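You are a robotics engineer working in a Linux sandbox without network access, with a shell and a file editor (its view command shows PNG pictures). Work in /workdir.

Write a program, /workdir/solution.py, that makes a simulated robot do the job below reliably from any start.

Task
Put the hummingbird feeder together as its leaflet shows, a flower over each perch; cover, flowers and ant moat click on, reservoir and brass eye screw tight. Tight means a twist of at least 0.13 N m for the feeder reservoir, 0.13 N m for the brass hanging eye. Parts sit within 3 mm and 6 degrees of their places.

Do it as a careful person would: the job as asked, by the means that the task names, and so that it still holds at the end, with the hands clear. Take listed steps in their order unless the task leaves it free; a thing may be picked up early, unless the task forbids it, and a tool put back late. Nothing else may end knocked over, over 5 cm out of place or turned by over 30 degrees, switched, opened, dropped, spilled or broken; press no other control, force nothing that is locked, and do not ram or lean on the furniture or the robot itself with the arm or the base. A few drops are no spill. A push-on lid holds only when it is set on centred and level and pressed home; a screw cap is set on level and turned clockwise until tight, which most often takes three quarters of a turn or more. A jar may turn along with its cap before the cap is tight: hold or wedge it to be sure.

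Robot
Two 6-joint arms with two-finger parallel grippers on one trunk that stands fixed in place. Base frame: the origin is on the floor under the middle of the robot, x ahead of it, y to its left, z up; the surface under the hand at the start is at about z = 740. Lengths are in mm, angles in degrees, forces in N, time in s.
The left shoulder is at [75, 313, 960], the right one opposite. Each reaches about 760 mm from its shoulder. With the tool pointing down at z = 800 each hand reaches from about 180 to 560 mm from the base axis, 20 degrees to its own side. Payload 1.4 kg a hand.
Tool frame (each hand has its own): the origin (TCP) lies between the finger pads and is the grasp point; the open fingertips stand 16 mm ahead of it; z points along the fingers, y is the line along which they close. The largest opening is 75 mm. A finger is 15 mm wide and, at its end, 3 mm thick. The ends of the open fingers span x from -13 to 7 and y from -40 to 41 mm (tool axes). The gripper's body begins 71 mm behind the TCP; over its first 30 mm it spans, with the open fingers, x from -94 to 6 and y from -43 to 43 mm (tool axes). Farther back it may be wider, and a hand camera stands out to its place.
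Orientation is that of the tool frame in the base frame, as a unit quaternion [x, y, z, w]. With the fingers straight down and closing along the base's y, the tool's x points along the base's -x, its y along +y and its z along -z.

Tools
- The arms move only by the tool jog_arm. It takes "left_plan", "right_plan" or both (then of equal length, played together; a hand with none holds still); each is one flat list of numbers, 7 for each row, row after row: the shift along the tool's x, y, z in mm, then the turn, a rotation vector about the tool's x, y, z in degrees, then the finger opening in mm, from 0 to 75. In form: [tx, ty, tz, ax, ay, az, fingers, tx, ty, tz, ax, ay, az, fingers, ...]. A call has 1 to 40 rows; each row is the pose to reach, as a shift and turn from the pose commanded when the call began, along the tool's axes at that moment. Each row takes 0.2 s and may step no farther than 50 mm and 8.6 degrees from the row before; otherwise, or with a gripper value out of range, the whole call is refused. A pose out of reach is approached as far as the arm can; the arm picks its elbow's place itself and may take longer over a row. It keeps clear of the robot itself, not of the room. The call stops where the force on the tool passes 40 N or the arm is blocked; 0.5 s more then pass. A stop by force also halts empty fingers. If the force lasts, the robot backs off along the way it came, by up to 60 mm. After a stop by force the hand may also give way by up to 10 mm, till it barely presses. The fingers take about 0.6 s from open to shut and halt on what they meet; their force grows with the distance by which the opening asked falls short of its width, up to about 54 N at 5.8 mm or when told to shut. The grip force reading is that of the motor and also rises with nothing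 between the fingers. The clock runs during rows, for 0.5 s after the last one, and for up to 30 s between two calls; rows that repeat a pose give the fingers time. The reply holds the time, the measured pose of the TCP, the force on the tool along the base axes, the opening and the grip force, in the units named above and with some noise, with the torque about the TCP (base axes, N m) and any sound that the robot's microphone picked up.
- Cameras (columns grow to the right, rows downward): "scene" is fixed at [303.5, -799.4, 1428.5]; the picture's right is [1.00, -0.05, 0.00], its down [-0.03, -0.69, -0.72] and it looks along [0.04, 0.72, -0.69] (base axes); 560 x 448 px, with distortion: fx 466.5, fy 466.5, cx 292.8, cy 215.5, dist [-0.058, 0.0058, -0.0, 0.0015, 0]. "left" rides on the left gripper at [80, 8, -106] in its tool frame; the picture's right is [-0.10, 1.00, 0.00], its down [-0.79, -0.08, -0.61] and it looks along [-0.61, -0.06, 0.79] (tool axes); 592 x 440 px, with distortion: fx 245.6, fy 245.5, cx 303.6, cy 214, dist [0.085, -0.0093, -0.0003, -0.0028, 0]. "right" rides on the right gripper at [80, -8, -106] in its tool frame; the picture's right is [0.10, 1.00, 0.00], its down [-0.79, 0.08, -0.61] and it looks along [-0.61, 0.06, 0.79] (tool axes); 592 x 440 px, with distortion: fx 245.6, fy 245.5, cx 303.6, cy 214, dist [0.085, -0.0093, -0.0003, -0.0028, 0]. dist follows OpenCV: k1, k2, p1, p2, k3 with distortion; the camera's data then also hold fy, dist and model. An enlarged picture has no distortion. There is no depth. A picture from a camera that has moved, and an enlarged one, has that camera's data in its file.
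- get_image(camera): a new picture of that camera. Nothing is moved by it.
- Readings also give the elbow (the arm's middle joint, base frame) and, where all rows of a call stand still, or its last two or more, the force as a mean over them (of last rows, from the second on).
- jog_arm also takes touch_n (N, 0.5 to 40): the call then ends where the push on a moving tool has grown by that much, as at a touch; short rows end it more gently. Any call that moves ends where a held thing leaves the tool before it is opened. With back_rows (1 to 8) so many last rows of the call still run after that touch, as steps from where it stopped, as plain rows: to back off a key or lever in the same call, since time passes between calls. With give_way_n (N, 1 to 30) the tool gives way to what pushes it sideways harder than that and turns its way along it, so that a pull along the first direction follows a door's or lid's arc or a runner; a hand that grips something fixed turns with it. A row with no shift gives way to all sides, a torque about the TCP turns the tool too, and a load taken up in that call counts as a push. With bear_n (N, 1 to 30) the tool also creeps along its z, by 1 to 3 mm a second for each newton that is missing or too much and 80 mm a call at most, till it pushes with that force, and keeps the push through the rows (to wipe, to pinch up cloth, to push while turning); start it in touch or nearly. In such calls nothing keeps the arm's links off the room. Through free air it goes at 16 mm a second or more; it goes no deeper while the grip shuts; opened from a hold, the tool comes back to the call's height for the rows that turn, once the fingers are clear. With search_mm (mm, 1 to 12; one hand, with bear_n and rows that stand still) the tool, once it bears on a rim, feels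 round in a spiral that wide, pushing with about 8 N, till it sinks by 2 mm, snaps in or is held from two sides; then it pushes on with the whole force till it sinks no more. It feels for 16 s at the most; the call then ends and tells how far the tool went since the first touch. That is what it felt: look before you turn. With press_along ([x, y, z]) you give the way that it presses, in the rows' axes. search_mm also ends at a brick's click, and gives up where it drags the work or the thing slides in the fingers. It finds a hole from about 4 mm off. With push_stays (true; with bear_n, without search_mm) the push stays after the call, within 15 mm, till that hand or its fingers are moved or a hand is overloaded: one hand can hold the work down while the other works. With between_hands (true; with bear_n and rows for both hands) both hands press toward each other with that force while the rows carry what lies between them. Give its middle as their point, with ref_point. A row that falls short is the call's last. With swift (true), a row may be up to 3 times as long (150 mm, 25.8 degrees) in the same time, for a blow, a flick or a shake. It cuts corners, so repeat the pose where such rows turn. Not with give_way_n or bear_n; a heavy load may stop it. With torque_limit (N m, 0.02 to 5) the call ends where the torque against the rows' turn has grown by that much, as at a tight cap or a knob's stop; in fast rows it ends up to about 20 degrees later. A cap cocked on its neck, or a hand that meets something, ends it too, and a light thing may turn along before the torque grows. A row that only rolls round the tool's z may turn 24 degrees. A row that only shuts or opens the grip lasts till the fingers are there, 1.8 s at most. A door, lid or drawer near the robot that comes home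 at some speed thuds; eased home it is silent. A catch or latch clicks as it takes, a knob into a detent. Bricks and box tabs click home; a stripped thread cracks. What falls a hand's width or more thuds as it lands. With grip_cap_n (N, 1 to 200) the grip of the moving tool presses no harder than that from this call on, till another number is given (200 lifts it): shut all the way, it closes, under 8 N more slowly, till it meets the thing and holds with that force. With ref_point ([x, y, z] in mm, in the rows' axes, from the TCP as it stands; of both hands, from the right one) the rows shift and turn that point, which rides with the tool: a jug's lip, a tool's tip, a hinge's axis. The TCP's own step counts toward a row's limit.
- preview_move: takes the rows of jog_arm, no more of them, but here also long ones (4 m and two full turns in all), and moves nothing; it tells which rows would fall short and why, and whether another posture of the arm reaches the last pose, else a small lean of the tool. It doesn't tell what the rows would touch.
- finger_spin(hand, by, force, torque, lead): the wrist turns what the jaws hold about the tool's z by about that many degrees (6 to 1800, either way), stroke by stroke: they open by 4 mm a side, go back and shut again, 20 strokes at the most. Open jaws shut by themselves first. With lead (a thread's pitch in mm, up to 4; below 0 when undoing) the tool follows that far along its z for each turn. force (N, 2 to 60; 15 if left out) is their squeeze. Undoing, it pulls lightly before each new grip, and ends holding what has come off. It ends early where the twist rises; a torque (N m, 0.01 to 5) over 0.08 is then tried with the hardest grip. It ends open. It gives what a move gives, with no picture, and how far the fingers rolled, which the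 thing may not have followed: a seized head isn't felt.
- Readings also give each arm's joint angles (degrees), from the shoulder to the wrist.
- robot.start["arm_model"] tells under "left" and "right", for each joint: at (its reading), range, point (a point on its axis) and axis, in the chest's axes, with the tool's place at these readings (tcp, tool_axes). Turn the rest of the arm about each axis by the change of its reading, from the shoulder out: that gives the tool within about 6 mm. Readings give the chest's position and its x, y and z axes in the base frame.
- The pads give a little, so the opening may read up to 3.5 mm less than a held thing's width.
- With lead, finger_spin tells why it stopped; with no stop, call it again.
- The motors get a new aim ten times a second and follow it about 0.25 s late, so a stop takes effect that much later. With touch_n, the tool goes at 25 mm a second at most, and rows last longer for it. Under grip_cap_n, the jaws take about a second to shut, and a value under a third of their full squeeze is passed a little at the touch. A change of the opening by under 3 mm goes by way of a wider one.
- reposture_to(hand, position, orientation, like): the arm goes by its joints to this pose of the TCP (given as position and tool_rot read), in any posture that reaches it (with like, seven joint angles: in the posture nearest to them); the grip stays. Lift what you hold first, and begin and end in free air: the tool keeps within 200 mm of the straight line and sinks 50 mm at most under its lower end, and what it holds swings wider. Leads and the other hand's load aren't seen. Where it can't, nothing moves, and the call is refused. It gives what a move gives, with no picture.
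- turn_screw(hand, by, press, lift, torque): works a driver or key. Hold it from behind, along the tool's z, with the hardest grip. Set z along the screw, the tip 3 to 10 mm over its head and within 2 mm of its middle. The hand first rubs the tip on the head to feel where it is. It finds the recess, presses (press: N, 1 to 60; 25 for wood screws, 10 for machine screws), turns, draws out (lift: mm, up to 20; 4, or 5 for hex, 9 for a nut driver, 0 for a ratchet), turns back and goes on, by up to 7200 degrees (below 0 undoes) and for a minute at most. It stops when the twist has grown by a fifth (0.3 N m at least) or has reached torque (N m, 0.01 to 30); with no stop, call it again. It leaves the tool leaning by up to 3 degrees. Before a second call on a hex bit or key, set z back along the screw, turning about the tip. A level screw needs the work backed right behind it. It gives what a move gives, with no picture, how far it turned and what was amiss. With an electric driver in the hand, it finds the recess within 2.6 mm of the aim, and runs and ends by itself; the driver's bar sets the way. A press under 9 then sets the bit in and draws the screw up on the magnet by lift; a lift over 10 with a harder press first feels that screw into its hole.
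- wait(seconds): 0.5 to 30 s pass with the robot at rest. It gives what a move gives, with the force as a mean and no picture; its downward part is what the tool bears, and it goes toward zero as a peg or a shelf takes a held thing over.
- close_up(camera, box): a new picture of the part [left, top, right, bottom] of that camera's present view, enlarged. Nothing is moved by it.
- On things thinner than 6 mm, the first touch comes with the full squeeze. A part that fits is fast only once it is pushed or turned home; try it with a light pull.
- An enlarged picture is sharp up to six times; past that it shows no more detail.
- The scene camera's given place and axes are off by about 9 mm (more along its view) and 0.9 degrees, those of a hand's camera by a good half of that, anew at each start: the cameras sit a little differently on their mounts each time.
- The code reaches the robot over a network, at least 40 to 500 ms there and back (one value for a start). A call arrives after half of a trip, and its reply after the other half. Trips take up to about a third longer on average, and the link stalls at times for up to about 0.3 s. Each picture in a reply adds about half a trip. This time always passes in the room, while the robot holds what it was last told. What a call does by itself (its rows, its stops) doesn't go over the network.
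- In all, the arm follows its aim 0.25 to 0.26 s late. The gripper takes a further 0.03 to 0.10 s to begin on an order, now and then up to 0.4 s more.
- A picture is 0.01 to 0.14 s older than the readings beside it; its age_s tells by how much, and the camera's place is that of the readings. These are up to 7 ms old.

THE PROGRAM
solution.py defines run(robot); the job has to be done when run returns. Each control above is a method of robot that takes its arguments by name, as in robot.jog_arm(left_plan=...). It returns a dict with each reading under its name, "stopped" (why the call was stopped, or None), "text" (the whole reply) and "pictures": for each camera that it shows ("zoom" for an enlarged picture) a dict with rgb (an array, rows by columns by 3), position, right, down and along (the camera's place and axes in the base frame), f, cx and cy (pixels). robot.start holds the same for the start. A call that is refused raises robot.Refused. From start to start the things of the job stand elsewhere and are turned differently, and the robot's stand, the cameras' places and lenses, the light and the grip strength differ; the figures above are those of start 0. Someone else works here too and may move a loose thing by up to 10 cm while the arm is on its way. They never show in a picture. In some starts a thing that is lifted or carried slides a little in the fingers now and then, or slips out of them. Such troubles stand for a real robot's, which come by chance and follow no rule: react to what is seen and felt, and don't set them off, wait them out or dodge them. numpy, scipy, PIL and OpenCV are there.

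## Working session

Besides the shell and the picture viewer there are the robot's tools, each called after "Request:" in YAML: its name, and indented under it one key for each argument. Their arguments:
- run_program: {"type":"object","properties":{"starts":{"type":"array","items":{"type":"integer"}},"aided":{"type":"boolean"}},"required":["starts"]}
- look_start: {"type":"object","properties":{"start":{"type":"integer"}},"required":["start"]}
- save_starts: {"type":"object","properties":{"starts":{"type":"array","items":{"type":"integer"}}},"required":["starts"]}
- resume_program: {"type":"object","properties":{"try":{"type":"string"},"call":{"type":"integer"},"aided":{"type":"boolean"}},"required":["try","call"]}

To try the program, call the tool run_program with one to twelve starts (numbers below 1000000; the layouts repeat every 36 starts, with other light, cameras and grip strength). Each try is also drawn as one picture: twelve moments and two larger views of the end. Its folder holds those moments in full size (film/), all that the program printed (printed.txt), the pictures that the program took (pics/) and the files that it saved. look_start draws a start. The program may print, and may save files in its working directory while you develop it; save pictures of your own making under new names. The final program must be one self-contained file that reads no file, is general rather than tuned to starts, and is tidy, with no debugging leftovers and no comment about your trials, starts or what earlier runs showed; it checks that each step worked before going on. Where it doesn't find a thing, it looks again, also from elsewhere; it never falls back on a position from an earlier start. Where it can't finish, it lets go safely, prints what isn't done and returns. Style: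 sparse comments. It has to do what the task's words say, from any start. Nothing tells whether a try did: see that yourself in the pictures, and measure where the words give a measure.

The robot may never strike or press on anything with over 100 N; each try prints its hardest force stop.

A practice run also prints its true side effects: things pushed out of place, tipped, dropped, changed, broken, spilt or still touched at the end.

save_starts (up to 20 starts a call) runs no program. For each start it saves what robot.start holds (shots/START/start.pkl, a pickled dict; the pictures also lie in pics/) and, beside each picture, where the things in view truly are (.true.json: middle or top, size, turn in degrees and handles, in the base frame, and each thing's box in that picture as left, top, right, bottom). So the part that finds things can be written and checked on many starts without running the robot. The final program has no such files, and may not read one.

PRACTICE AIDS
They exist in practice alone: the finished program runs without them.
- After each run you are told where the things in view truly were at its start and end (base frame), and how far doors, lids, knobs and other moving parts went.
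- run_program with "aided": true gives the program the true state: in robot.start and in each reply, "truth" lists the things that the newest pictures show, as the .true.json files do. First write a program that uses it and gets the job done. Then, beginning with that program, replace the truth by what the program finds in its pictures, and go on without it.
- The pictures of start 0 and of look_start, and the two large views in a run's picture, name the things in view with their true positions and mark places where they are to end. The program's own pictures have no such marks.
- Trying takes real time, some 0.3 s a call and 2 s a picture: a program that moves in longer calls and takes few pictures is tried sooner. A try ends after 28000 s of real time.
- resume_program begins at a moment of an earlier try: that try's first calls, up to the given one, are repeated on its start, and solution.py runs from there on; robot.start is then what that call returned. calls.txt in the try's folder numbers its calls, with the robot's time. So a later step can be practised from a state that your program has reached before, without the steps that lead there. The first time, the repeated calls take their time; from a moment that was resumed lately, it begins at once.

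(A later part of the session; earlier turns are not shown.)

Request:
run_program:
  starts: [36,37,39,40,41,42,43,46,48,53,54,55]
  aided: true

```text
start 36: the program ran to its end; ended at 93 s after 70 calls; force stops 0; side effects: none; picture: runs/011_start36/film.png
truly, at the start (base frame, mm): feeder base middle [455.0, 12.0, 754.0], turned -98.0 degrees; perch middle [417.0, -461.0, 747.0], turned -153.0 degrees; perch middle [553.0, -342.0, 751.0], turned -111.0 degrees; perch middle [298.0, -255.0, 747.0], turned -45.0 degrees; perch middle [314.0, -77.0, 747.0], turned 137.0 degrees; rubber gasket middle [425.0, 442.0, 743.0], turned 1.0 degrees; feeder cover middle [389.0, 254.0, 756.0], turned -96.0 degrees; feeder flower middle [561.0, 170.0, 750.0], turned -179.0 degrees; feeder flower middle [319.0, 38.0, 750.0], turned -5.0 degrees; feeder flower middle [286.0, -321.0, 750.0], turned 4.0 degrees; feeder flower middle [330.0, -395.0, 750.0], turned 65.0 degrees; feeder reservoir middle [623.0, 357.0, 802.0], turned 103.0 degrees; ant moat middle [308.0, 459.0, 761.0], turned -8.0 degrees; brass hanging eye middle [726.0, 315.0, 761.0], turned 99.0 degrees; drying board middle [455.0, -259.0, 749.0], turned -89.0 degrees; bottle stand middle [535.0, 250.0, 748.0], turned -90.0 degrees
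truly, at the end (base frame, mm): feeder base middle [455.0, 12.0, 754.0], turned -98.0 degrees; perch middle [417.0, -461.0, 747.0], turned -153.0 degrees; perch middle [553.0, -342.0, 751.0], turned -111.0 degrees; perch middle [298.0, -255.0, 747.0], turned -45.0 degrees; perch middle [314.0, -77.0, 747.0], turned 137.0 degrees; rubber gasket middle [425.0, 442.0, 743.0], turned 1.0 degrees; feeder cover middle [389.0, 254.0, 756.0], turned -96.0 degrees; feeder flower middle [561.0, 170.0, 750.0], turned -179.0 degrees; feeder flower middle [319.0, 38.0, 750.0], turned -5.0 degrees; feeder flower middle [286.0, -321.0, 750.0], turned 4.0 degrees; feeder flower middle [330.0, -395.0, 750.0], turned 65.0 degrees; feeder reservoir middle [623.0, 357.0, 802.0], turned 103.0 degrees; ant moat middle [308.0, 459.0, 761.0], turned -8.0 degrees; brass hanging eye middle [726.0, 315.0, 761.0], turned 99.0 degrees; drying board middle [455.0, -259.0, 749.0], turned -89.0 degrees; bottle stand middle [535.0, 250.0, 748.0], turned -90.0 degrees
[18 21s] mount left [-0.46 -1.13 10.53  0.02 -0.17 -0.09] 0.84
[39 45s] mount right [ 5.69 -2.16 -5.72  0.06 -0.21 -0.29] 0.76
17
[47 56s] identify [np.float64(0.82), np.float64(0.8), np.float64(0.74), np.float64(0.73)] [np.float64(0.98), np.float64(0.71), np.float64(0.52), np.float64(0.44)]
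[47 56s] fit base score 0.98 shown 0.83 [-3.59 10.7  -5.07  2.81  0.18 91.57]
[50 61s] fit base score 0.96 shown 0.85 [ 2.05 -1.48  0.31  0.14  0.87 -0.31]
[53 66s] fit base score 0.91 shown 0.88 [-2.34 -1.67 -0.71 -0.38  0.   -0.04]
[56 70s] fit base score 0.88 shown 1.00 [-0.86  0.02 -0.32  0.22  0.36  0.28]
[ 0.    0.2  -0.72 -2.55 -0.35 -1.38  0.3   0.19  0.26  0.14  0.21 -0.05 -0.    0.    2.47  0.2  -0.1  -0.  ]
[60 77s] fit base score 0.99 shown 0.57 [-13.08  -3.04  -2.32  -1.39   0.33  -0.66]
[63 81s] fit base score 0.95 shown 0.75 [0.41 3.96 2.65 0.26 0.59 0.31]
[66 86s] fit base score 0.94 shown 0.87 [ 1.92 -0.43  0.3   0.41 -0.34 -0.21]
[69 90s] fit base score 0.86 shown 0.96 [-1.89 -0.06 -0.54 -0.19  0.03  0.12]
[-0.15  0.06 -0.1  -1.29 -1.47 -0.18  0.35  0.18  0.19 -0.1   0.07 -0.06  4.27 -3.11  1.12 -0.56 -0.59 -0.01]
[70 93s] cpu 7.647607444

start 37: the program ran to its end; ended at 49 s after 55 calls; force stops 0; side effects: none; picture: runs/011_start37/film.png
truly, at the start (base frame, mm): feeder base middle [575.0, -79.0, 754.0], turned -108.0 degrees; perch middle [366.0, -132.0, 747.0], turned -74.0 degrees; perch middle [669.0, -287.0, 747.0], turned -78.0 degrees; perch middle [607.0, -492.0, 747.0], turned 176.0 degrees; perch middle [350.0, -349.0, 747.0], turned -86.0 degrees; rubber gasket middle [462.0, 286.0, 743.0], turned -6.0 degrees; feeder cover middle [389.0, 63.0, 756.0], turned -10.0 degrees; feeder flower middle [351.0, -242.0, 750.0], turned 179.0 degrees; feeder flower middle [680.0, -388.0, 750.0], turned 72.0 degrees; feeder flower middle [536.0, -221.0, 750.0], turned -170.0 degrees; feeder flower middle [455.0, -577.0, 750.0], turned 39.0 degrees; feeder reservoir middle [690.0, 157.0, 802.0], turned -132.0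 degrees; ant moat middle [573.0, 239.0, 761.0], turned 84.0 degrees; brass hanging eye middle [529.0, 299.0, 761.0], turned 37.0 degrees; drying board middle [495.0, -385.0, 749.0], turned -90.0 degrees; bottle stand middle [585.0, 100.0, 748.0], turned -90.0 degrees
truly, at the end (base frame, mm): feeder base middle [575.0, -79.0, 754.0], turned -108.0 degrees; perch middle [366.0, -132.0, 747.0], turned -74.0 degrees; perch middle [669.0, -287.0, 747.0], turned -78.0 degrees; perch middle [607.0, -492.0, 747.0], turned 176.0 degrees; perch middle [350.0, -349.0, 747.0], turned -86.0 degrees; rubber gasket middle [462.0, 286.0, 743.0], turned -6.0 degrees; feeder cover middle [389.0, 63.0, 756.0], turned -10.0 degrees; feeder flower middle [351.0, -242.0, 750.0], turned 179.0 degrees; feeder flower middle [680.0, -388.0, 750.0], turned 72.0 degrees; feeder flower middle [536.0, -221.0, 750.0], turned -170.0 degrees; feeder flower middle [455.0, -577.0, 750.0], turned 39.0 degrees; feeder reservoir middle [690.0, 157.0, 802.0], turned -132.0 degrees; ant moat middle [573.0, 239.0, 761.0], turned 84.0 degrees; brass hanging eye middle [529.0, 299.0, 761.0], turned 37.0 degrees; drying board middle [495.0, -385.0, 749.0], turned -90.0 degrees
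[18 14s] mount left [ 2.81  2.98 -0.19  0.19  0.02  0.15] 0.84
[39 30s] mount right [-3.2   4.4   6.52 -0.44 -0.    0.06] 0.79
17
[47 38s] identify [np.float64(0.74), np.float64(0.72), np.float64(0.72), np.float64(0.67)] [np.float64(0.71), np.float64(0.62), np.float64(0.57), np.float64(0.58)]
[47 38s] fit base score 0.71 shown 0.95 [   0.19   -5.23    2.65   -1.11   -1.21 -177.95]
[-0.    0.16  0.07 -0.36  0.19 -1.14  0.01 -0.    0.02 -0.01 -0.    0.01  0.    0.   -0.59  0.1   0.03  0.  ]
[51 44s] fit base score 0.94 shown 0.87 [-1.04 17.57  5.36  3.39 -1.58  0.63]
[54 48s] fit base score 0.83 shown 1.00 [ 2.82 -2.69  4.7  -1.42 -2.01 -0.24]
[ 0.05 -0.06 -0.17  4.06  2.26  1.69  0.08 -0.17  0.07 -0.05 -0.12  0.07  5.93 -0.6  -1.85 -0.19 -0.11  0.  ]
[55 49s] cpu 5.797947402

start 39: the program ran to its end; ended at 103 s after 70 calls; force stops 0; side effects: none; picture: runs/011_start39/film.png
truly, at the start (base frame, mm): feeder base middle [402.0, 4.0, 754.0], turned -120.0 degrees; perch middle [246.0, 23.0, 747.0], turned 1.0 degrees; perch middle [235.0, -75.0, 747.0], turned -80.0 degrees; perch middle [247.0, -290.0, 751.0], turned -172.0 degrees; perch middle [512.0, -430.0, 747.0], turned 101.0 degrees; rubber gasket middle [653.0, 221.0, 743.0], turned -62.0 degrees; feeder cover middle [333.0, 204.0, 756.0], turned 99.0 degrees; feeder flower middle [419.0, -201.0, 749.0], turned -138.0 degrees; feeder flower middle [543.0, -77.0, 750.0], turned -2.0 degrees; feeder flower middle [568.0, -238.0, 750.0], turned 104.0 degrees; feeder flower middle [564.0, -173.0, 750.0], turned -141.0 degrees; feeder reservoir middle [277.0, 333.0, 802.0], turned 69.0 degrees; ant moat middle [558.0, 365.0, 761.0], turned -109.0 degrees; brass hanging eye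 middle [435.0, 438.0, 761.0], turned -20.0 degrees; drying board middle [354.0, -311.0, 749.0], turned -78.0 degrees; bottle stand middle [485.0, 200.0, 748.0], turned -90.0 degrees
truly, at the end (base frame, mm): feeder base middle [402.0, 4.0, 754.0], turned -120.0 degrees; perch middle [246.0, 23.0, 747.0], turned 1.0 degrees; perch middle [235.0, -75.0, 747.0], turned -80.0 degrees; perch middle [247.0, -290.0, 751.0], turned -172.0 degrees; perch middle [512.0, -430.0, 747.0], turned 101.0 degrees; rubber gasket middle [653.0, 221.0, 743.0], turned -62.0 degrees; feeder cover middle [333.0, 204.0, 756.0], turned 99.0 degrees; feeder flower middle [419.0, -201.0, 749.0], turned -138.0 degrees; feeder flower middle [543.0, -77.0, 750.0], turned -2.0 degrees; feeder flower middle [568.0, -238.0, 750.0], turned 104.0 degrees; feeder flower middle [564.0, -173.0, 750.0], turned -141.0 degrees; feeder reservoir middle [277.0, 333.0, 802.0], turned 69.0 degrees; ant moat middle [558.0, 365.0, 761.0], turned -109.0 degrees; brass hanging eye middle [435.0, 438.0, 761.0], turned -20.0 degrees; drying board middle [354.0, -311.0, 749.0], turned -78.0 degrees; bottle stand middle [485.0, 200.0, 748.0], turned -90.0 degrees
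[18 23s] mount left [ 1.49  2.68 -1.56  0.22 -0.19 -0.07] 0.87
[39 50s] mount right [-2.81  1.66  5.13 -0.38 -0.14 -0.11] 0.88
17
[47 62s] identify [np.float64(0.82), np.float64(0.82), np.float64(0.75), np.float64(0.74)] [np.float64(0.97), np.float64(0.4), np.float64(0.4), np.float64(0.33)]
[47 62s] fit base score 0.97 shown 0.92 [   6.09   -5.1     2.91    2.87   -0.35 -179.67]
[50 67s] fit base score 0.97 shown 0.75 [-2.24 -1.54 -3.41  0.04  0.56 -0.76]
[53 73s] fit base score 0.90 shown 0.88 [-3.63 -1.86  1.45  0.06  0.23 -0.04]
[56 77s] fit base score 0.88 shown 0.95 [-1.01 -0.38 -0.89  0.38  0.69  0.21]
[ 0.    0.15 -0.06  0.89 -1.68 -0.35  0.67 -0.13  0.08  0.32  0.26  0.05  0.   -0.   -0.06  0.51 -0.29 -0.  ]
[60 84s] fit base score 0.15 shown 0.92 [ 4.7  -0.53  1.34  0.41 -0.22  0.51]
[63 89s] fit base score 0.26 shown 0.98 [-1.84  6.06 -1.69 -1.11 -0.8  -0.65]
[66 94s] fit base score 0.71 shown 0.89 [ 5.15 16.    1.52  4.9   0.07  0.35]
[69 99s] fit base score 0.83 shown 0.99 [-4.04  3.36  4.48 -0.32  1.07 -0.19]
[-0.19 -0.42 -0.22  2.86  2.4  -1.94  0.91 -0.1  -0.77  0.01  0.3  -0.   -0.52  0.93 -2.51 -0.24 -0.3  -0.01]
[70 103s] cpu 8.481825668

start 40: the program ran to its end; ended at 75 s after 64 calls; force stops 0; side effects: none; picture: runs/011_start40/film.png
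truly, at the start (base frame, mm): feeder base middle [537.0, -82.0, 754.0], turned 21.0 degrees; perch middle [578.0, -235.0, 754.0], turned 115.0 degrees; perch middle [375.0, -99.0, 747.0], turned -63.0 degrees; perch middle [598.0, -465.0, 747.0], turned -144.0 degrees; perch middle [351.0, -205.0, 747.0], turned -93.0 degrees; rubber gasket middle [492.0, 71.0, 743.0], turned 172.0 degrees; feeder cover middle [421.0, 184.0, 756.0], turned -101.0 degrees; feeder flower middle [352.0, -502.0, 750.0], turned 6.0 degrees; feeder flower middle [405.0, -421.0, 749.0], turned -4.0 degrees; feeder flower middle [456.0, -525.0, 750.0], turned -70.0 degrees; feeder flower middle [640.0, -231.0, 750.0], turned 69.0 degrees; feeder reservoir middle [477.0, 420.0, 802.0], turned 54.0 degrees; ant moat middle [553.0, 308.0, 761.0], turned -50.0 degrees; brass hanging eye middle [653.0, 108.0, 761.0], turned -125.0 degrees; drying board middle [495.0, -335.0, 749.0], turned -90.0 degrees; bottle stand middle [585.0, 150.0, 748.0], turned -90.0 degrees
truly, at the end (base frame, mm): feeder base middle [537.0, -82.0, 754.0], turned 21.0 degrees; perch middle [578.0, -235.0, 754.0], turned 115.0 degrees; perch middle [375.0, -99.0, 747.0], turned -63.0 degrees; perch middle [598.0, -465.0, 747.0], turned -144.0 degrees; perch middle [351.0, -205.0, 747.0], turned -93.0 degrees; rubber gasket middle [492.0, 71.0, 743.0], turned 172.0 degrees; feeder cover middle [421.0, 184.0, 756.0], turned -101.0 degrees; feeder flower middle [352.0, -502.0, 750.0], turned 6.0 degrees; feeder flower middle [405.0, -421.0, 749.0], turned -4.0 degrees; feeder flower middle [456.0, -525.0, 750.0], turned -70.0 degrees; feeder flower middle [640.0, -231.0, 750.0], turned 69.0 degrees; feeder reservoir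 middle [477.0, 420.0, 802.0], turned 54.0 degrees; ant moat middle [553.0, 308.0, 761.0], turned -50.0 degrees; brass hanging eye middle [653.0, 108.0, 761.0], turned -125.0 degrees; drying board middle [495.0, -335.0, 749.0], turned -90.0 degrees
[18 18s] mount left [-2.65  1.63 -2.3  -0.12 -0.2   0.1 ] 0.76
[39 39s] mount right [ 2.73  4.57 -0.79 -0.71 -0.1   0.07] 0.83
17
[47 48s] identify [np.float64(0.75), np.float64(0.75), np.float64(0.72), np.float64(0.71)] [np.float64(0.42), np.float64(0.52), np.float64(0.41), np.float64(0.43)]
[47 48s] fit base score 0.52 shown 0.76 [-19.66  16.81  -1.71  -2.3    0.79   9.07]
[50 53s] identify [np.float64(0.54), np.float64(0.54), np.float64(0.53), np.float64(0.53)] [np.float64(0.24), np.float64(0.3), np.float64(0.21), np.float64(0.23)]
[50 53s] fit base score 0.30 shown 1.00 [-0.56 -1.06 -0.2   4.27  1.05  0.24]
[0. 0. 0. 0. 0. 0. 0. 0. 0. 0. 0. 0. 0. 0. 0. 0. 0. 0.]
[54 60s] identify [np.float64(0.86), np.float64(0.85), np.float64(0.78), np.float64(0.78)] [np.float64(0.72), np.float64(0.76), np.float64(0.61), np.float64(0.61)]
[54 60s] fit base score 0.76 shown 0.91 [ 23.14 -15.26   1.    -2.82  -2.54  -6.74]
[57 65s] fit base score 0.97 shown 0.78 [-0.66  1.2   0.23  0.42  0.91 -1.28]
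[60 69s] fit base score 0.87 shown 0.92 [-0.11 -1.57 -0.17 -0.06  0.24 -0.08]
[63 73s] fit base score 0.78 shown 0.96 [ 1.21  1.99 -0.89 -0.73  0.92  0.39]
[-0.   -0.13  0.08 -0.44 -0.31  1.6   0.76  0.12 -0.43 -0.1   0.25 -0.05 -0.   -0.   -0.73  0.03 -0.04 -0.  ]
[64 75s] cpu 7.555012803

start 41: the program ran to its end; ended at 56 s after 58 calls; force stops 0; side effects: none; picture: runs/011_start41/film.png
truly, at the start (base frame, mm): feeder base middle [528.0, 137.0, 754.0], turned 79.0 degrees; perch middle [637.0, -58.0, 747.0], turned -142.0 degrees; perch middle [342.0, -191.0, 747.0], turned -133.0 degrees; perch middle [518.0, -357.0, 747.0], turned -170.0 degrees; perch middle [359.0, -43.0, 747.0], turned 81.0 degrees; rubber gasket middle [494.0, 502.0, 743.0], turned -49.0 degrees; feeder cover middle [417.0, 341.0, 756.0], turned -102.0 degrees; feeder flower middle [392.0, -349.0, 750.0], turned 48.0 degrees; feeder flower middle [396.0, -118.0, 750.0], turned -50.0 degrees; feeder flower middle [627.0, 6.0, 750.0], turned 9.0 degrees; feeder flower middle [351.0, 14.0, 750.0], turned 102.0 degrees; feeder reservoir middle [354.0, 158.0, 802.0], turned 41.0 degrees; ant moat middle [461.0, 594.0, 761.0], turned 71.0 degrees; brass hanging eye middle [640.0, 432.0, 761.0], turned 82.0 degrees; bottle stand middle [585.0, 350.0, 748.0], turned -90.0 degrees; drying board middle [495.0, -135.0, 749.0], turned -90.0 degrees
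truly, at the end (base frame, mm): feeder base middle [528.0, 137.0, 754.0], turned 79.0 degrees; perch middle [637.0, -58.0, 747.0], turned -142.0 degrees; perch middle [342.0, -191.0, 747.0], turned -133.0 degrees; perch middle [518.0, -357.0, 747.0], turned -170.0 degrees; perch middle [359.0, -43.0, 747.0], turned 81.0 degrees; rubber gasket middle [494.0, 502.0, 743.0], turned -49.0 degrees; feeder cover middle [417.0, 341.0, 756.0], turned -102.0 degrees; feeder flower middle [392.0, -349.0, 750.0], turned 48.0 degrees; feeder flower middle [396.0, -118.0, 750.0], turned -50.0 degrees; feeder flower middle [627.0, 6.0, 750.0], turned 9.0 degrees; feeder flower middle [351.0, 14.0, 750.0], turned 102.0 degrees; feeder reservoir middle [354.0, 158.0, 802.0], turned 41.0 degrees; ant moat middle [461.0, 594.0, 761.0], turned 71.0 degrees; brass hanging eye middle [640.0, 432.0, 761.0], turned 82.0 degrees; bottle stand middle [585.0, 350.0, 748.0], turned -90.0 degrees
[18 14s] mount left [ 5.75  2.48 -5.12  0.24 -0.25  0.06] 0.75
[39 32s] mount right [ 1.46  1.61 -2.93 -0.11  0.07 -0.49] 0.78
17
[47 40s] identify [np.float64(0.87), np.float64(0.84), np.float64(0.79), np.float64(0.77)] [np.float64(0.79), np.float64(0.74), np.float64(0.71), np.float64(0.64)]
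[47 40s] fit base score 0.79 shown 0.89 [  9.59 -11.73   2.07  -1.79  -3.48  -1.84]
[50 44s] fit base score 0.97 shown 0.78 [0.6  1.06 0.5  0.18 0.47 1.69]
[53 48s] fit base score 0.91 shown 0.84 [-1.   -2.19  0.49 -0.12 -0.01 -0.02]
[-0.   -0.08  0.24  3.26  0.5  -1.01  0.61 -0.   -0.3   0.07  0.29  0.02  0.    0.   -0.01 -0.09  0.02  0.  ]
[57 54s] fit base score 0.83 shown 0.97 [13.45  1.08 -2.62  0.28  1.45 -0.13]
[ 0.08  0.01  0.04 -0.84  0.46 -1.01  0.02  0.02 -0.01  0.02 -0.01 -0.01 -8.75 -0.12 -0.32 -0.07 -0.05  0.  ]
[58 56s] cpu 5.303124308

start 42: the program ran to its end; ended at 76 s after 64 calls; force stops 0; side effects: none; picture: runs/011_start42/film.png
truly, at the start (base frame, mm): feeder base middle [481.0, -131.0, 754.0], turned -174.0 degrees; perch middle [547.0, 25.0, 747.0], turned 63.0 degrees; perch middle [317.0, -585.0, 747.0], turned -135.0 degrees; perch middle [350.0, -4.0, 747.0], turned 60.0 degrees; perch middle [254.0, -508.0, 747.0], turned -151.0 degrees; rubber gasket middle [299.0, 328.0, 743.0], turned 94.0 degrees; feeder cover middle [339.0, 116.0, 756.0], turned -129.0 degrees; feeder flower middle [583.0, -409.0, 750.0], turned -86.0 degrees; feeder flower middle [359.0, -150.0, 750.0], turned -136.0 degrees; feeder flower middle [275.0, -308.0, 750.0], turned -23.0 degrees; feeder flower middle [462.0, -597.0, 750.0], turned 136.0 degrees; feeder reservoir middle [469.0, 275.0, 802.0], turned -37.0 degrees; ant moat middle [618.0, 242.0, 761.0], turned 77.0 degrees; brass hanging eye middle [522.0, 170.0, 761.0], turned 100.0 degrees; drying board middle [395.0, -385.0, 749.0], turned -90.0 degrees
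truly, at the end (base frame, mm): feeder base middle [481.0, -131.0, 754.0], turned -174.0 degrees; perch middle [547.0, 25.0, 747.0], turned 63.0 degrees; perch middle [317.0, -585.0, 747.0], turned -135.0 degrees; perch middle [350.0, -4.0, 747.0], turned 60.0 degrees; perch middle [254.0, -508.0, 747.0], turned -151.0 degrees; rubber gasket middle [299.0, 328.0, 743.0], turned 94.0 degrees; feeder cover middle [339.0, 116.0, 756.0], turned -129.0 degrees; feeder flower middle [583.0, -409.0, 750.0], turned -86.0 degrees; feeder flower middle [359.0, -150.0, 750.0], turned -136.0 degrees; feeder flower middle [275.0, -308.0, 750.0], turned -23.0 degrees; feeder flower middle [462.0, -597.0, 750.0], turned 136.0 degrees; feeder reservoir middle [469.0, 275.0, 802.0], turned -37.0 degrees; ant moat middle [618.0, 242.0, 761.0], turned 77.0 degrees; brass hanging eye middle [522.0, 170.0, 761.0], turned 100.0 degrees; drying board middle [395.0, -385.0, 749.0], turned -90.0 degrees
[18 18s] mount left [-5.31  6.62  2.03 -0.02  0.07  0.14] 0.8
[39 39s] mount right [-5.38  2.95 10.48 -0.51 -0.01  0.12] 0.75
17
[47 50s] identify [np.float64(0.77), np.float64(0.77), np.float64(0.72), np.float64(0.71)] [np.float64(0.72), np.float64(0.96), np.float64(0.68), np.float64(0.67)]
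[47 50s] fit base score 0.96 shown 0.86 [ -4.74   0.96  -3.33   2.36   0.04 178.7 ]
[50 54s] fit base score 0.84 shown 1.00 [ 1.71  3.29 -1.32  1.3   0.14  0.3 ]
[-0.   -0.13  0.06 -1.55  0.93  0.48  0.39 -0.1  -0.3   0.09  0.13  0.03 -0.    0.   -0.27  0.12 -0.15  0.  ]
[54 61s] fit base score 0.99 shown 0.86 [-8.51 -6.42 -2.99 -1.72  1.06  1.2 ]
[57 65s] fit base score 0.99 shown 0.85 [-0.12  3.73  1.07  0.71  0.58  0.28]
[60 69s] fit base score 0.87 shown 1.00 [ 1.1  -2.05 -1.14  0.17 -0.34  0.04]
[63 73s] fit base score 0.90 shown 1.00 [-1.43  0.42 -1.3  -0.24  0.51 -0.01]
[-0.16  0.31 -0.36 -2.03 -1.06  1.22  0.59  0.3   0.57 -0.14  0.36 -0.11 -1.   -1.27  2.22 -0.55 -0.5  -0.01]
[64 76s] cpu 7.414324747

start 43: the program ran to its end; ended at 68 s after 64 calls; force stops 0; side effects: none; picture: runs/011_start43/film.png
truly, at the start (base frame, mm): feeder base middle [488.0, -39.0, 754.0], turned 168.0 degrees; perch middle [483.0, -171.0, 747.0], turned 122.0 degrees; perch middle [333.0, -74.0, 747.0], turned 34.0 degrees; perch middle [308.0, -216.0, 747.0], turned -63.0 degrees; perch middle [298.0, -435.0, 747.0], turned 127.0 degrees; rubber gasket middle [291.0, -11.0, 743.0], turned 139.0 degrees; feeder cover middle [285.0, 142.0, 756.0], turned -37.0 degrees; feeder flower middle [232.0, -52.0, 750.0], turned -39.0 degrees; feeder flower middle [386.0, -171.0, 750.0], turned -113.0 degrees; feeder flower middle [553.0, -167.0, 750.0], turned 3.0 degrees; feeder flower middle [580.0, -385.0, 749.0], turned 86.0 degrees; feeder reservoir middle [304.0, 337.0, 802.0], turned 31.0 degrees; ant moat middle [412.0, 383.0, 761.0], turned -37.0 degrees; brass hanging eye middle [423.0, 297.0, 761.0], turned 143.0 degrees; bottle stand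 middle [485.0, 150.0, 748.0], turned -90.0 degrees; drying board middle [488.0, -348.0, 749.0], turned -102.0 degrees
truly, at the end (base frame, mm): feeder base middle [488.0, -39.0, 754.0], turned 168.0 degrees; perch middle [483.0, -171.0, 747.0], turned 122.0 degrees; perch middle [333.0, -74.0, 747.0], turned 34.0 degrees; perch middle [308.0, -216.0, 747.0], turned -63.0 degrees; perch middle [298.0, -435.0, 747.0], turned 127.0 degrees; rubber gasket middle [291.0, -11.0, 743.0], turned 139.0 degrees; feeder cover middle [285.0, 142.0, 756.0], turned -37.0 degrees; feeder flower middle [232.0, -52.0, 750.0], turned -39.0 degrees; feeder flower middle [386.0, -171.0, 750.0], turned -113.0 degrees; feeder flower middle [553.0, -167.0, 750.0], turned 3.0 degrees; feeder flower middle [580.0, -385.0, 749.0], turned 86.0 degrees; feeder reservoir middle [304.0, 337.0, 802.0], turned 31.0 degrees; ant moat middle [412.0, 383.0, 761.0], turned -37.0 degrees; brass hanging eye middle [423.0, 297.0, 761.0], turned 143.0 degrees; drying board middle [488.0, -348.0, 749.0], turned -102.0 degrees
[18 16s] mount left [-1.76  1.14 -7.03 -0.12  0.17 -0.3 ] 0.72
[39 35s] mount right [ 1.3  -1.85  4.   -0.23 -0.09 -0.07] 0.79
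17
[47 44s] identify [np.float64(0.85), np.float64(0.81), np.float64(0.78), np.float64(0.75)] [np.float64(0.86), np.float64(0.45), np.float64(0.43), np.float64(0.33)]
[47 44s] fit base score 0.86 shown 0.92 [  0.92 -13.21   6.3   -0.81  -3.09 -89.66]
[50 48s] fit base score 0.84 shown 1.00 [-1.39  1.03  3.56  0.17 -0.17  0.87]
[-0.   -0.16 -0.09  3.41 -0.05 -0.85  0.2  -0.06  0.01  0.01  0.03  0.03  0.    0.   -3.14  0.22 -0.19  0.  ]
[54 54s] fit base score 0.25 shown 0.82 [-5.03  0.3   1.85  1.21 -0.74  0.23]
[57 58s] fit base score 0.99 shown 0.97 [11.   16.22 -7.02  3.2  -0.79 -3.11]
[60 62s] fit base score 0.88 shown 0.95 [ 0.65 -4.36  3.48 -0.21  0.27 -0.06]
[63 66s] fit base score 0.85 shown 1.00 [-1.51  0.13 -1.03 -0.29  0.09 -0.12]
[ 0.2  -0.1  -0.08  3.91  1.44 -2.14  0.82 -0.    0.35 -0.    0.28 -0.03 -0.33  1.07 -3.24 -0.14 -0.36  0.01]
[64 68s] cpu 7.629450491

start 46: the program ran to its end; ended at 78 s after 70 calls; force stops 0; side effects: none; picture: runs/011_start46/film.png
truly, at the start (base frame, mm): feeder base middle [357.0, -62.0, 754.0], turned 29.0 degrees; perch middle [341.0, -381.0, 747.0], turned 104.0 degrees; perch middle [311.0, -289.0, 747.0], turned -128.0 degrees; perch middle [492.0, -519.0, 751.0], turned 169.0 degrees; perch middle [244.0, -348.0, 747.0], turned -174.0 degrees; rubber gasket middle [479.0, 332.0, 743.0], turned -58.0 degrees; feeder cover middle [328.0, 152.0, 756.0], turned -76.0 degrees; feeder flower middle [523.0, 5.0, 750.0], turned -129.0 degrees; feeder flower middle [247.0, -286.0, 750.0], turned -167.0 degrees; feeder flower middle [536.0, -71.0, 750.0], turned -159.0 degrees; feeder flower middle [428.0, -451.0, 757.0], turned -100.0 degrees; feeder reservoir middle [308.0, 302.0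, 802.0], turned 42.0 degrees; ant moat middle [600.0, 249.0, 761.0], turned -33.0 degrees; brass hanging eye middle [508.0, 68.0, 761.0], turned -33.0 degrees; drying board middle [488.0, -367.0, 749.0], turned -100.0 degrees; bottle stand middle [485.0, 150.0, 748.0], turned -90.0 degrees
truly, at the end (base frame, mm): feeder base middle [357.0, -62.0, 754.0], turned 29.0 degrees; perch middle [341.0, -381.0, 747.0], turned 104.0 degrees; perch middle [311.0, -289.0, 747.0], turned -128.0 degrees; perch middle [492.0, -519.0, 751.0], turned 169.0 degrees; perch middle [244.0, -348.0, 747.0], turned -174.0 degrees; rubber gasket middle [479.0, 332.0, 743.0], turned -58.0 degrees; feeder cover middle [328.0, 152.0, 756.0], turned -76.0 degrees; feeder flower middle [523.0, 5.0, 750.0], turned -129.0 degrees; feeder flower middle [247.0, -286.0, 750.0], turned -167.0 degrees; feeder flower middle [536.0, -71.0, 750.0], turned -159.0 degrees; feeder flower middle [428.0, -451.0, 757.0], turned -100.0 degrees; feeder reservoir middle [308.0, 302.0, 802.0], turned 42.0 degrees; ant moat middle [600.0, 249.0, 761.0], turned -33.0 degrees; brass hanging eye middle [508.0, 68.0, 761.0], turned -33.0 degrees; drying board middle [488.0, -367.0, 749.0], turned -100.0 degrees
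[18 16s] mount left [ 3.41 -0.25  6.21  0.25 -0.04 -0.07] 0.76
[39 36s] mount right [-6.64 -1.86  3.48  0.13 -0.1  -0.64] 0.7
17
[47 46s] identify [np.float64(0.85), np.float64(0.79), np.float64(0.79), np.float64(0.77)] [np.float64(0.95), np.float64(0.67), np.float64(0.74), np.float64(0.63)]
[47 46s] fit base score 0.95 shown 0.85 [ 4.08  3.26 -1.36  0.77 -0.98 -1.23]
[50 50s] fit base score 0.95 shown 0.77 [-3.61 -2.42 -0.57  0.07  0.81 -0.4 ]
[53 54s] fit base score 0.87 shown 0.86 [-2.67 -1.99  1.68 -0.36  0.32  0.03]
[56 58s] fit base score 0.82 shown 0.94 [-0.71 -0.55 -0.73  0.83  1.28 -0.87]
[-0.   -0.15  0.15 -1.02 -1.05  0.96  0.48 -0.23 -0.27  0.34  0.12  0.08 -0.    0.    0.01  0.38 -0.34  0.  ]
[60 64s] fit base score 0.25 shown 0.91 [-0.68 -1.22  2.03  0.25 -0.63 -0.71]
[63 68s] fit base score 0.32 shown 0.94 [-5.22  7.44 -1.05 -0.33  0.37 -0.38]
[66 72s] fit base score 0.35 shown 0.98 [ 4.81  9.75  4.25  2.03 -1.4  -1.57]
[69 76s] fit base score 0.90 shown 1.00 [-2.27  3.94  6.08 -0.03 -0.91  4.25]
[-0.24  0.23  0.21  2.27  0.88 -0.21  0.01 -0.02  0.03  0.03  0.02  0.01  6.07 -2.24 -0.65 -0.18  0.02 -0.01]
[70 78s] cpu 6.966117467

start 48: the program ran to its end; ended at 53 s after 57 calls; force stops 0; side effects: none; picture: runs/011_start48/film.png
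truly, at the start (base frame, mm): feeder base middle [574.0, -142.0, 754.0], turned 5.0 degrees; perch middle [664.0, -352.0, 747.0], turned 117.0 degrees; perch middle [649.0, -450.0, 747.0], turned -162.0 degrees; perch middle [396.0, -207.0, 747.0], turned -45.0 degrees; perch middle [309.0, -527.0, 747.0], turned 175.0 degrees; rubber gasket middle [341.0, 200.0, 743.0], turned -10.0 degrees; feeder cover middle [396.0, -8.0, 756.0], turned -175.0 degrees; feeder flower middle [331.0, -434.0, 750.0], turned -169.0 degrees; feeder flower middle [557.0, -267.0, 750.0], turned 168.0 degrees; feeder flower middle [298.0, -115.0, 750.0], turned 22.0 degrees; feeder flower middle [320.0, -351.0, 750.0], turned 102.0 degrees; feeder reservoir middle [536.0, -8.0, 802.0], turned 168.0 degrees; ant moat middle [533.0, 300.0, 761.0], turned -12.0 degrees; brass hanging eye middle [491.0, 180.0, 761.0], turned 133.0 degrees; drying board middle [445.0, -385.0, 749.0], turned -90.0 degrees; bottle stand middle [535.0, 100.0, 748.0], turned -90.0 degrees
truly, at the end (base frame, mm): feeder base middle [574.0, -142.0, 754.0], turned 5.0 degrees; perch middle [664.0, -352.0, 747.0], turned 117.0 degrees; perch middle [649.0, -450.0, 747.0], turned -162.0 degrees; perch middle [396.0, -207.0, 747.0], turned -45.0 degrees; perch middle [309.0, -527.0, 747.0], turned 175.0 degrees; rubber gasket middle [341.0, 200.0, 743.0], turned -10.0 degrees; feeder cover middle [396.0, -8.0, 756.0], turned -175.0 degrees; feeder flower middle [331.0, -434.0, 750.0], turned -169.0 degrees; feeder flower middle [557.0, -267.0, 750.0], turned 168.0 degrees; feeder flower middle [298.0, -115.0, 750.0], turned 22.0 degrees; feeder flower middle [320.0, -351.0, 750.0], turned 102.0 degrees;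 feeder reservoir middle [536.0, -8.0, 802.0], turned 169.0 degrees; ant moat middle [533.0, 300.0, 761.0], turned -12.0 degrees; brass hanging eye middle [491.0, 180.0, 761.0], turned 133.0 degrees; drying board middle [445.0, -385.0, 749.0], turned -90.0 degrees
[18 14s] mount left [ 7.14 -3.03 -8.05  0.41 -0.2   0.21] 0.78
[39 31s] mount right [ 0.57 -1.31  3.15 -0.17  0.1  -0.3 ] 0.74
17
[48 41s] identify [np.float64(0.69), np.float64(0.67), np.float64(0.65), np.float64(0.64)] [np.float64(0.89), np.float64(0.53), np.float64(0.69), np.float64(0.56)]
[48 41s] fit base score 0.89 shown 0.87 [ 2.11 -2.25  1.02  0.11 -0.8  -0.17]
[ 0.   -0.03  0.    0.56 -0.12  0.66 -0.   -0.   -0.01  0.    0.   -0.   -0.   -0.    0.2  -0.04  0.01 -0.  ]
[53 48s] fit base score 0.87 shown 0.97 [-1.19 -3.33 -5.83 -0.81  1.81 -0.84]
[56 51s] fit base score 0.73 shown 0.96 [-1.34  0.94 -1.5  -0.39  1.07 -0.7 ]
[-0.03 -0.11 -0.12 -2.47 -0.85 -1.13  0.07 -0.09 -0.01  0.06 -0.12  0.02 -5.27 -1.79 -0.7   0.06 -0.03 -0.  ]
[57 53s] cpu 5.934630101

start 53: the program ran to its end; ended at 52 s after 52 calls; force stops 0; side effects: none; picture: runs/011_start53/film.png
truly, at the start (base frame, mm): feeder base middle [635.0, -13.0, 754.0], turned -100.0 degrees; perch middle [692.0, -192.0, 747.0], turned 17.0 degrees; perch middle [385.0, -181.0, 747.0], turned -136.0 degrees; perch middle [435.0, -289.0, 747.0], turned -44.0 degrees; perch middle [711.0, -305.0, 747.0], turned 52.0 degrees; rubber gasket middle [414.0, -1.0, 743.0], turned 76.0 degrees; feeder cover middle [478.0, 247.0, 756.0], turned 40.0 degrees; feeder flower middle [383.0, -93.0, 750.0], turned -127.0 degrees; feeder flower middle [465.0, -60.0, 750.0], turned -63.0 degrees; feeder flower middle [393.0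, -340.0, 750.0], turned 170.0 degrees; feeder flower middle [438.0, -392.0, 750.0], turned 2.0 degrees; feeder reservoir middle [671.0, 304.0, 802.0], turned 137.0 degrees; ant moat middle [684.0, 420.0, 761.0], turned -48.0 degrees; brass hanging eye middle [476.0, 10.0, 761.0], turned 36.0 degrees; drying board middle [545.0, -285.0, 749.0], turned -90.0 degrees; bottle stand middle [635.0, 200.0, 748.0], turned -90.0 degrees
truly, at the end (base frame, mm): feeder base middle [635.0, -13.0, 754.0], turned -100.0 degrees; perch middle [692.0, -192.0, 747.0], turned 17.0 degrees; perch middle [385.0, -181.0, 747.0], turned -136.0 degrees; perch middle [435.0, -289.0, 747.0], turned -44.0 degrees; perch middle [711.0, -305.0, 747.0], turned 52.0 degrees; rubber gasket middle [414.0, -1.0, 743.0], turned 76.0 degrees; feeder cover middle [478.0, 247.0, 756.0], turned 40.0 degrees; feeder flower middle [383.0, -93.0, 750.0], turned -127.0 degrees; feeder flower middle [465.0, -60.0, 750.0], turned -63.0 degrees; feeder flower middle [393.0, -340.0, 750.0], turned 170.0 degrees; feeder flower middle [438.0, -392.0, 750.0], turned 2.0 degrees; feeder reservoir middle [671.0, 304.0, 802.0], turned 137.0 degrees; ant moat middle [684.0, 420.0, 761.0], turned -48.0 degrees; brass hanging eye middle [476.0, 10.0, 761.0], turned 36.0 degrees; drying board middle [545.0, -285.0, 749.0], turned -90.0 degrees
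[18 16s] mount left [10.41 -3.79 -4.58  0.42  0.29 -0.12] 0.82
[39 34s] mount right [ 0.17  0.85  8.41 -0.01 -0.11 -0.56] 0.82
16
[47 43s] identify [np.float64(0.55), np.float64(0.53), np.float64(0.53), np.float64(0.52)] [np.float64(0.14), np.float64(0.14), np.float64(0.13), np.float64(0.13)]
[47 43s] fit base score 0.14 shown 0.82 [ -1.43   2.07  -0.67   0.21   0.56 102.26]
[0. 0. 0. 0. 0. 0. 0. 0. 0. 0. 0. 0. 0. 0. 0. 0. 0. 0.]
[51 49s] identify [np.float64(0.68), np.float64(0.65), np.float64(0.65), np.float64(0.61)] [np.float64(0.82), np.float64(0.6), np.float64(0.59), np.float64(0.55)]
[51 49s] fit base score 0.82 shown 1.00 [-0.95  0.68 -1.92  2.3  -0.77 76.43]
[-0.   -0.17 -0.08  0.48  0.34 -1.9  -0.01 -0.   -0.03  0.01  0.   -0.01  0.   -0.    0.64 -0.04 -0.1  -0.  ]
[52 52s] cpu 6.413371995

start 54: the program ran to its end; ended at 80 s after 70 calls; force stops 0; side effects: none; picture: runs/011_start54/film.png
truly, at the start (base frame, mm): feeder base middle [392.0, 95.0, 754.0], turned -87.0 degrees; perch middle [510.0, -114.0, 747.0], turned 163.0 degrees; perch middle [232.0, -163.0, 747.0], turned 57.0 degrees; perch middle [268.0, 7.0, 747.0], turned 55.0 degrees; perch middle [450.0, -394.0, 747.0], turned -159.0 degrees; rubber gasket middle [198.0, 101.0, 743.0], turned -37.0 degrees; feeder cover middle [248.0, 348.0, 756.0], turned -144.0 degrees; feeder flower middle [555.0, 36.0, 750.0], turned 62.0 degrees; feeder flower middle [528.0, -354.0, 750.0], turned -103.0 degrees; feeder flower middle [525.0, -50.0, 750.0], turned -69.0 degrees; feeder flower middle [189.0, -256.0, 750.0], turned -8.0 degrees; feeder reservoir middle [420.0, 397.0, 802.0], turned 148.0 degrees; ant moat middle [337.0, 544.0, 761.0], turned -102.0 degrees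; brass hanging eye middle [508.0, 419.0, 761.0], turned 109.0 degrees; bottle stand middle [435.0, 300.0, 748.0], turned -90.0 degrees; drying board middle [345.0, -185.0, 749.0], turned -90.0 degrees
truly, at the end (base frame, mm): feeder base middle [392.0, 95.0, 754.0], turned -87.0 degrees; perch middle [510.0, -114.0, 747.0], turned 163.0 degrees; perch middle [232.0, -163.0, 747.0], turned 57.0 degrees; perch middle [268.0, 7.0, 747.0], turned 55.0 degrees; perch middle [450.0, -394.0, 747.0], turned -159.0 degrees; rubber gasket middle [198.0, 101.0, 743.0], turned -37.0 degrees; feeder cover middle [248.0, 348.0, 756.0], turned -144.0 degrees; feeder flower middle [555.0, 36.0, 750.0], turned 62.0 degrees; feeder flower middle [528.0, -354.0, 750.0], turned -103.0 degrees; feeder flower middle [525.0, -50.0, 750.0], turned -69.0 degrees; feeder flower middle [189.0, -256.0, 750.0], turned -8.0 degrees; feeder reservoir middle [420.0, 397.0, 802.0], turned 148.0 degrees; ant moat middle [337.0, 544.0, 761.0], turned -102.0 degrees; brass hanging eye middle [508.0, 419.0, 761.0], turned 109.0 degrees; bottle stand middle [435.0, 300.0, 748.0], turned -90.0 degrees; drying board middle [345.0, -185.0, 749.0], turned -90.0 degrees
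[18 17s] mount left [ 2.92  1.92 -4.31 -0.03 -0.17 -0.31] 0.72
[39 37s] mount right [ 0.4   2.34  2.75 -0.3  -0.2  -0.28] 0.81
17
[47 47s] identify [np.float64(0.83), np.float64(0.8), np.float64(0.74), np.float64(0.73)] [np.float64(0.99), np.float64(0.75), np.float64(0.68), np.float64(0.64)]
[47 47s] fit base score 0.99 shown 0.82 [-2.7   5.23 -2.04  1.15  1.01 90.09]
[50 51s] fit base score 0.99 shown 0.73 [-2.51 -3.91  0.75 -0.37  0.01 -0.7 ]
[53 55s] fit base score 0.95 shown 0.89 [-3.75 -1.86  0.35 -0.8   0.56  0.09]
[56 59s] fit base score 0.88 shown 0.99 [-1.66  0.2   0.09  0.45  0.29  0.06]
[ 0.    0.24 -1.17 -1.15  0.38 -0.21  0.19  0.09  0.22  0.26  0.21 -0.03  0.   -0.    0.62  0.62  0.16 -0.  ]
[60 66s] fit base score 0.99 shown 0.60 [-10.09  -2.5   -0.51  -0.28   1.11   1.14]
[63 69s] fit base score 0.97 shown 0.82 [-1.29  3.64  0.37  0.39  0.74  0.38]
[66 74s] fit base score 0.93 shown 0.89 [ 0.56  0.08 -0.66 -0.18 -0.24 -0.1 ]
[69 78s] fit base score 0.89 shown 0.99 [-0.76 -0.28 -0.62  0.19  0.39 -0.1 ]
[-0.05  0.23 -0.06 -1.11  0.56  1.25  0.12  0.26  0.44 -0.17  0.16 -0.08  1.69 -0.44  1.13 -0.4  -0.76 -0.  ]
[70 80s] cpu 7.298658619

start 55: the program ran to its end; ended at 74 s after 70 calls; force stops 0; side effects: none; picture: runs/011_start55/film.png
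truly, at the start (base frame, mm): feeder base middle [445.0, 52.0, 754.0], turned 89.0 degrees; perch middle [428.0, -98.0, 754.0], turned 23.0 degrees; perch middle [589.0, 13.0, 747.0], turned -167.0 degrees; perch middle [594.0, -297.0, 754.0], turned -143.0 degrees; perch middle [433.0, -455.0, 747.0], turned -90.0 degrees; rubber gasket middle [449.0, 474.0, 743.0], turned -15.0 degrees; feeder cover middle [362.0, 252.0, 756.0], turned 164.0 degrees; feeder flower middle [616.0, -40.0, 750.0], turned 169.0 degrees; feeder flower middle [374.0, -154.0, 750.0], turned 105.0 degrees; feeder flower middle [641.0, -383.0, 750.0], turned -158.0 degrees; feeder flower middle [304.0, -103.0, 750.0], turned 117.0 degrees; feeder reservoir middle [487.0, 375.0, 802.0], turned -93.0 degrees; ant moat middle [552.0, 494.0, 761.0], turned 36.0 degrees; brass hanging eye middle [337.0, 361.0, 761.0], turned 0.0 degrees; bottle stand middle [535.0, 250.0, 748.0], turned -90.0 degrees; feeder leaflet middle [765.0, 122.0, 873.0], turned -86.0 degrees
truly, at the end (base frame, mm): feeder base middle [445.0, 52.0, 754.0], turned 89.0 degrees; perch middle [428.0, -98.0, 754.0], turned 23.0 degrees; perch middle [589.0, 13.0, 747.0], turned -167.0 degrees; perch middle [594.0, -297.0, 754.0], turned -143.0 degrees; perch middle [433.0, -455.0, 747.0], turned -90.0 degrees; rubber gasket middle [449.0, 474.0, 743.0], turned -15.0 degrees; feeder cover middle [362.0, 252.0, 756.0], turned 164.0 degrees; feeder flower middle [616.0, -40.0, 750.0], turned 169.0 degrees; feeder flower middle [374.0, -154.0, 750.0], turned 105.0 degrees; feeder flower middle [641.0, -383.0, 750.0], turned -158.0 degrees; feeder flower middle [304.0, -103.0, 750.0], turned 117.0 degrees; feeder reservoir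 middle [487.0, 375.0, 802.0], turned -93.0 degrees; ant moat middle [552.0, 494.0, 761.0], turned 36.0 degrees; brass hanging eye middle [337.0, 361.0, 761.0], turned 0.0 degrees; bottle stand middle [535.0, 250.0, 748.0], turned -90.0 degrees; drying board middle [507.0, -196.0, 749.0], turned -90.0 degrees
[18 16s] mount left [-1.69  1.5   4.17  0.06  0.08  0.34] 0.75
[39 34s] mount right [ 1.03 -4.51 -5.33  0.01 -0.21  0.11] 0.82
17
[47 43s] identify [np.float64(0.85), np.float64(0.78), np.float64(0.77), np.float64(0.72)] [np.float64(0.99), np.float64(0.23), np.float64(0.66), np.float64(0.24)]
[47 43s] fit base score 0.99 shown 1.00 [  0.87 -18.96   0.82  -1.87  -4.01 -86.9 ]
[50 47s] fit base score 0.98 shown 0.89 [ 2.34  0.75  2.02 -0.66  0.37 -0.17]
[53 51s] fit base score 0.88 shown 0.93 [-0.27 -1.66  2.33  0.37 -0.51  0.12]
[56 54s] fit base score 0.83 shown 1.00 [-1.54  0.49 -1.14 -0.03  0.67 -0.27]
[-0.   -0.22  0.22  3.3   2.21 -2.28  0.45  0.08  0.21  0.15 -0.   -0.   -0.    0.   -0.92  0.01 -0.17  0.  ]
[60 60s] fit base score 0.31 shown 0.67 [-3.87 -3.92 -1.94  0.02 -0.52 -0.82]
[63 64s] fit base score 0.21 shown 0.82 [ 1.24  1.01 -2.18 -0.47  1.08  0.75]
[66 68s] fit base score 0.17 shown 0.93 [ 1.64 -1.46  2.31  0.08 -0.52 -0.16]
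[69 71s] fit base score 0.29 shown 1.00 [11.24  7.2   2.77 -0.88  0.9  -0.55]
[0. 0. 0. 0. 0. 0. 0. 0. 0. 0. 0. 0. 0. 0. 0. 0. 0. 0.]
[70 74s] cpu 7.339478788
```

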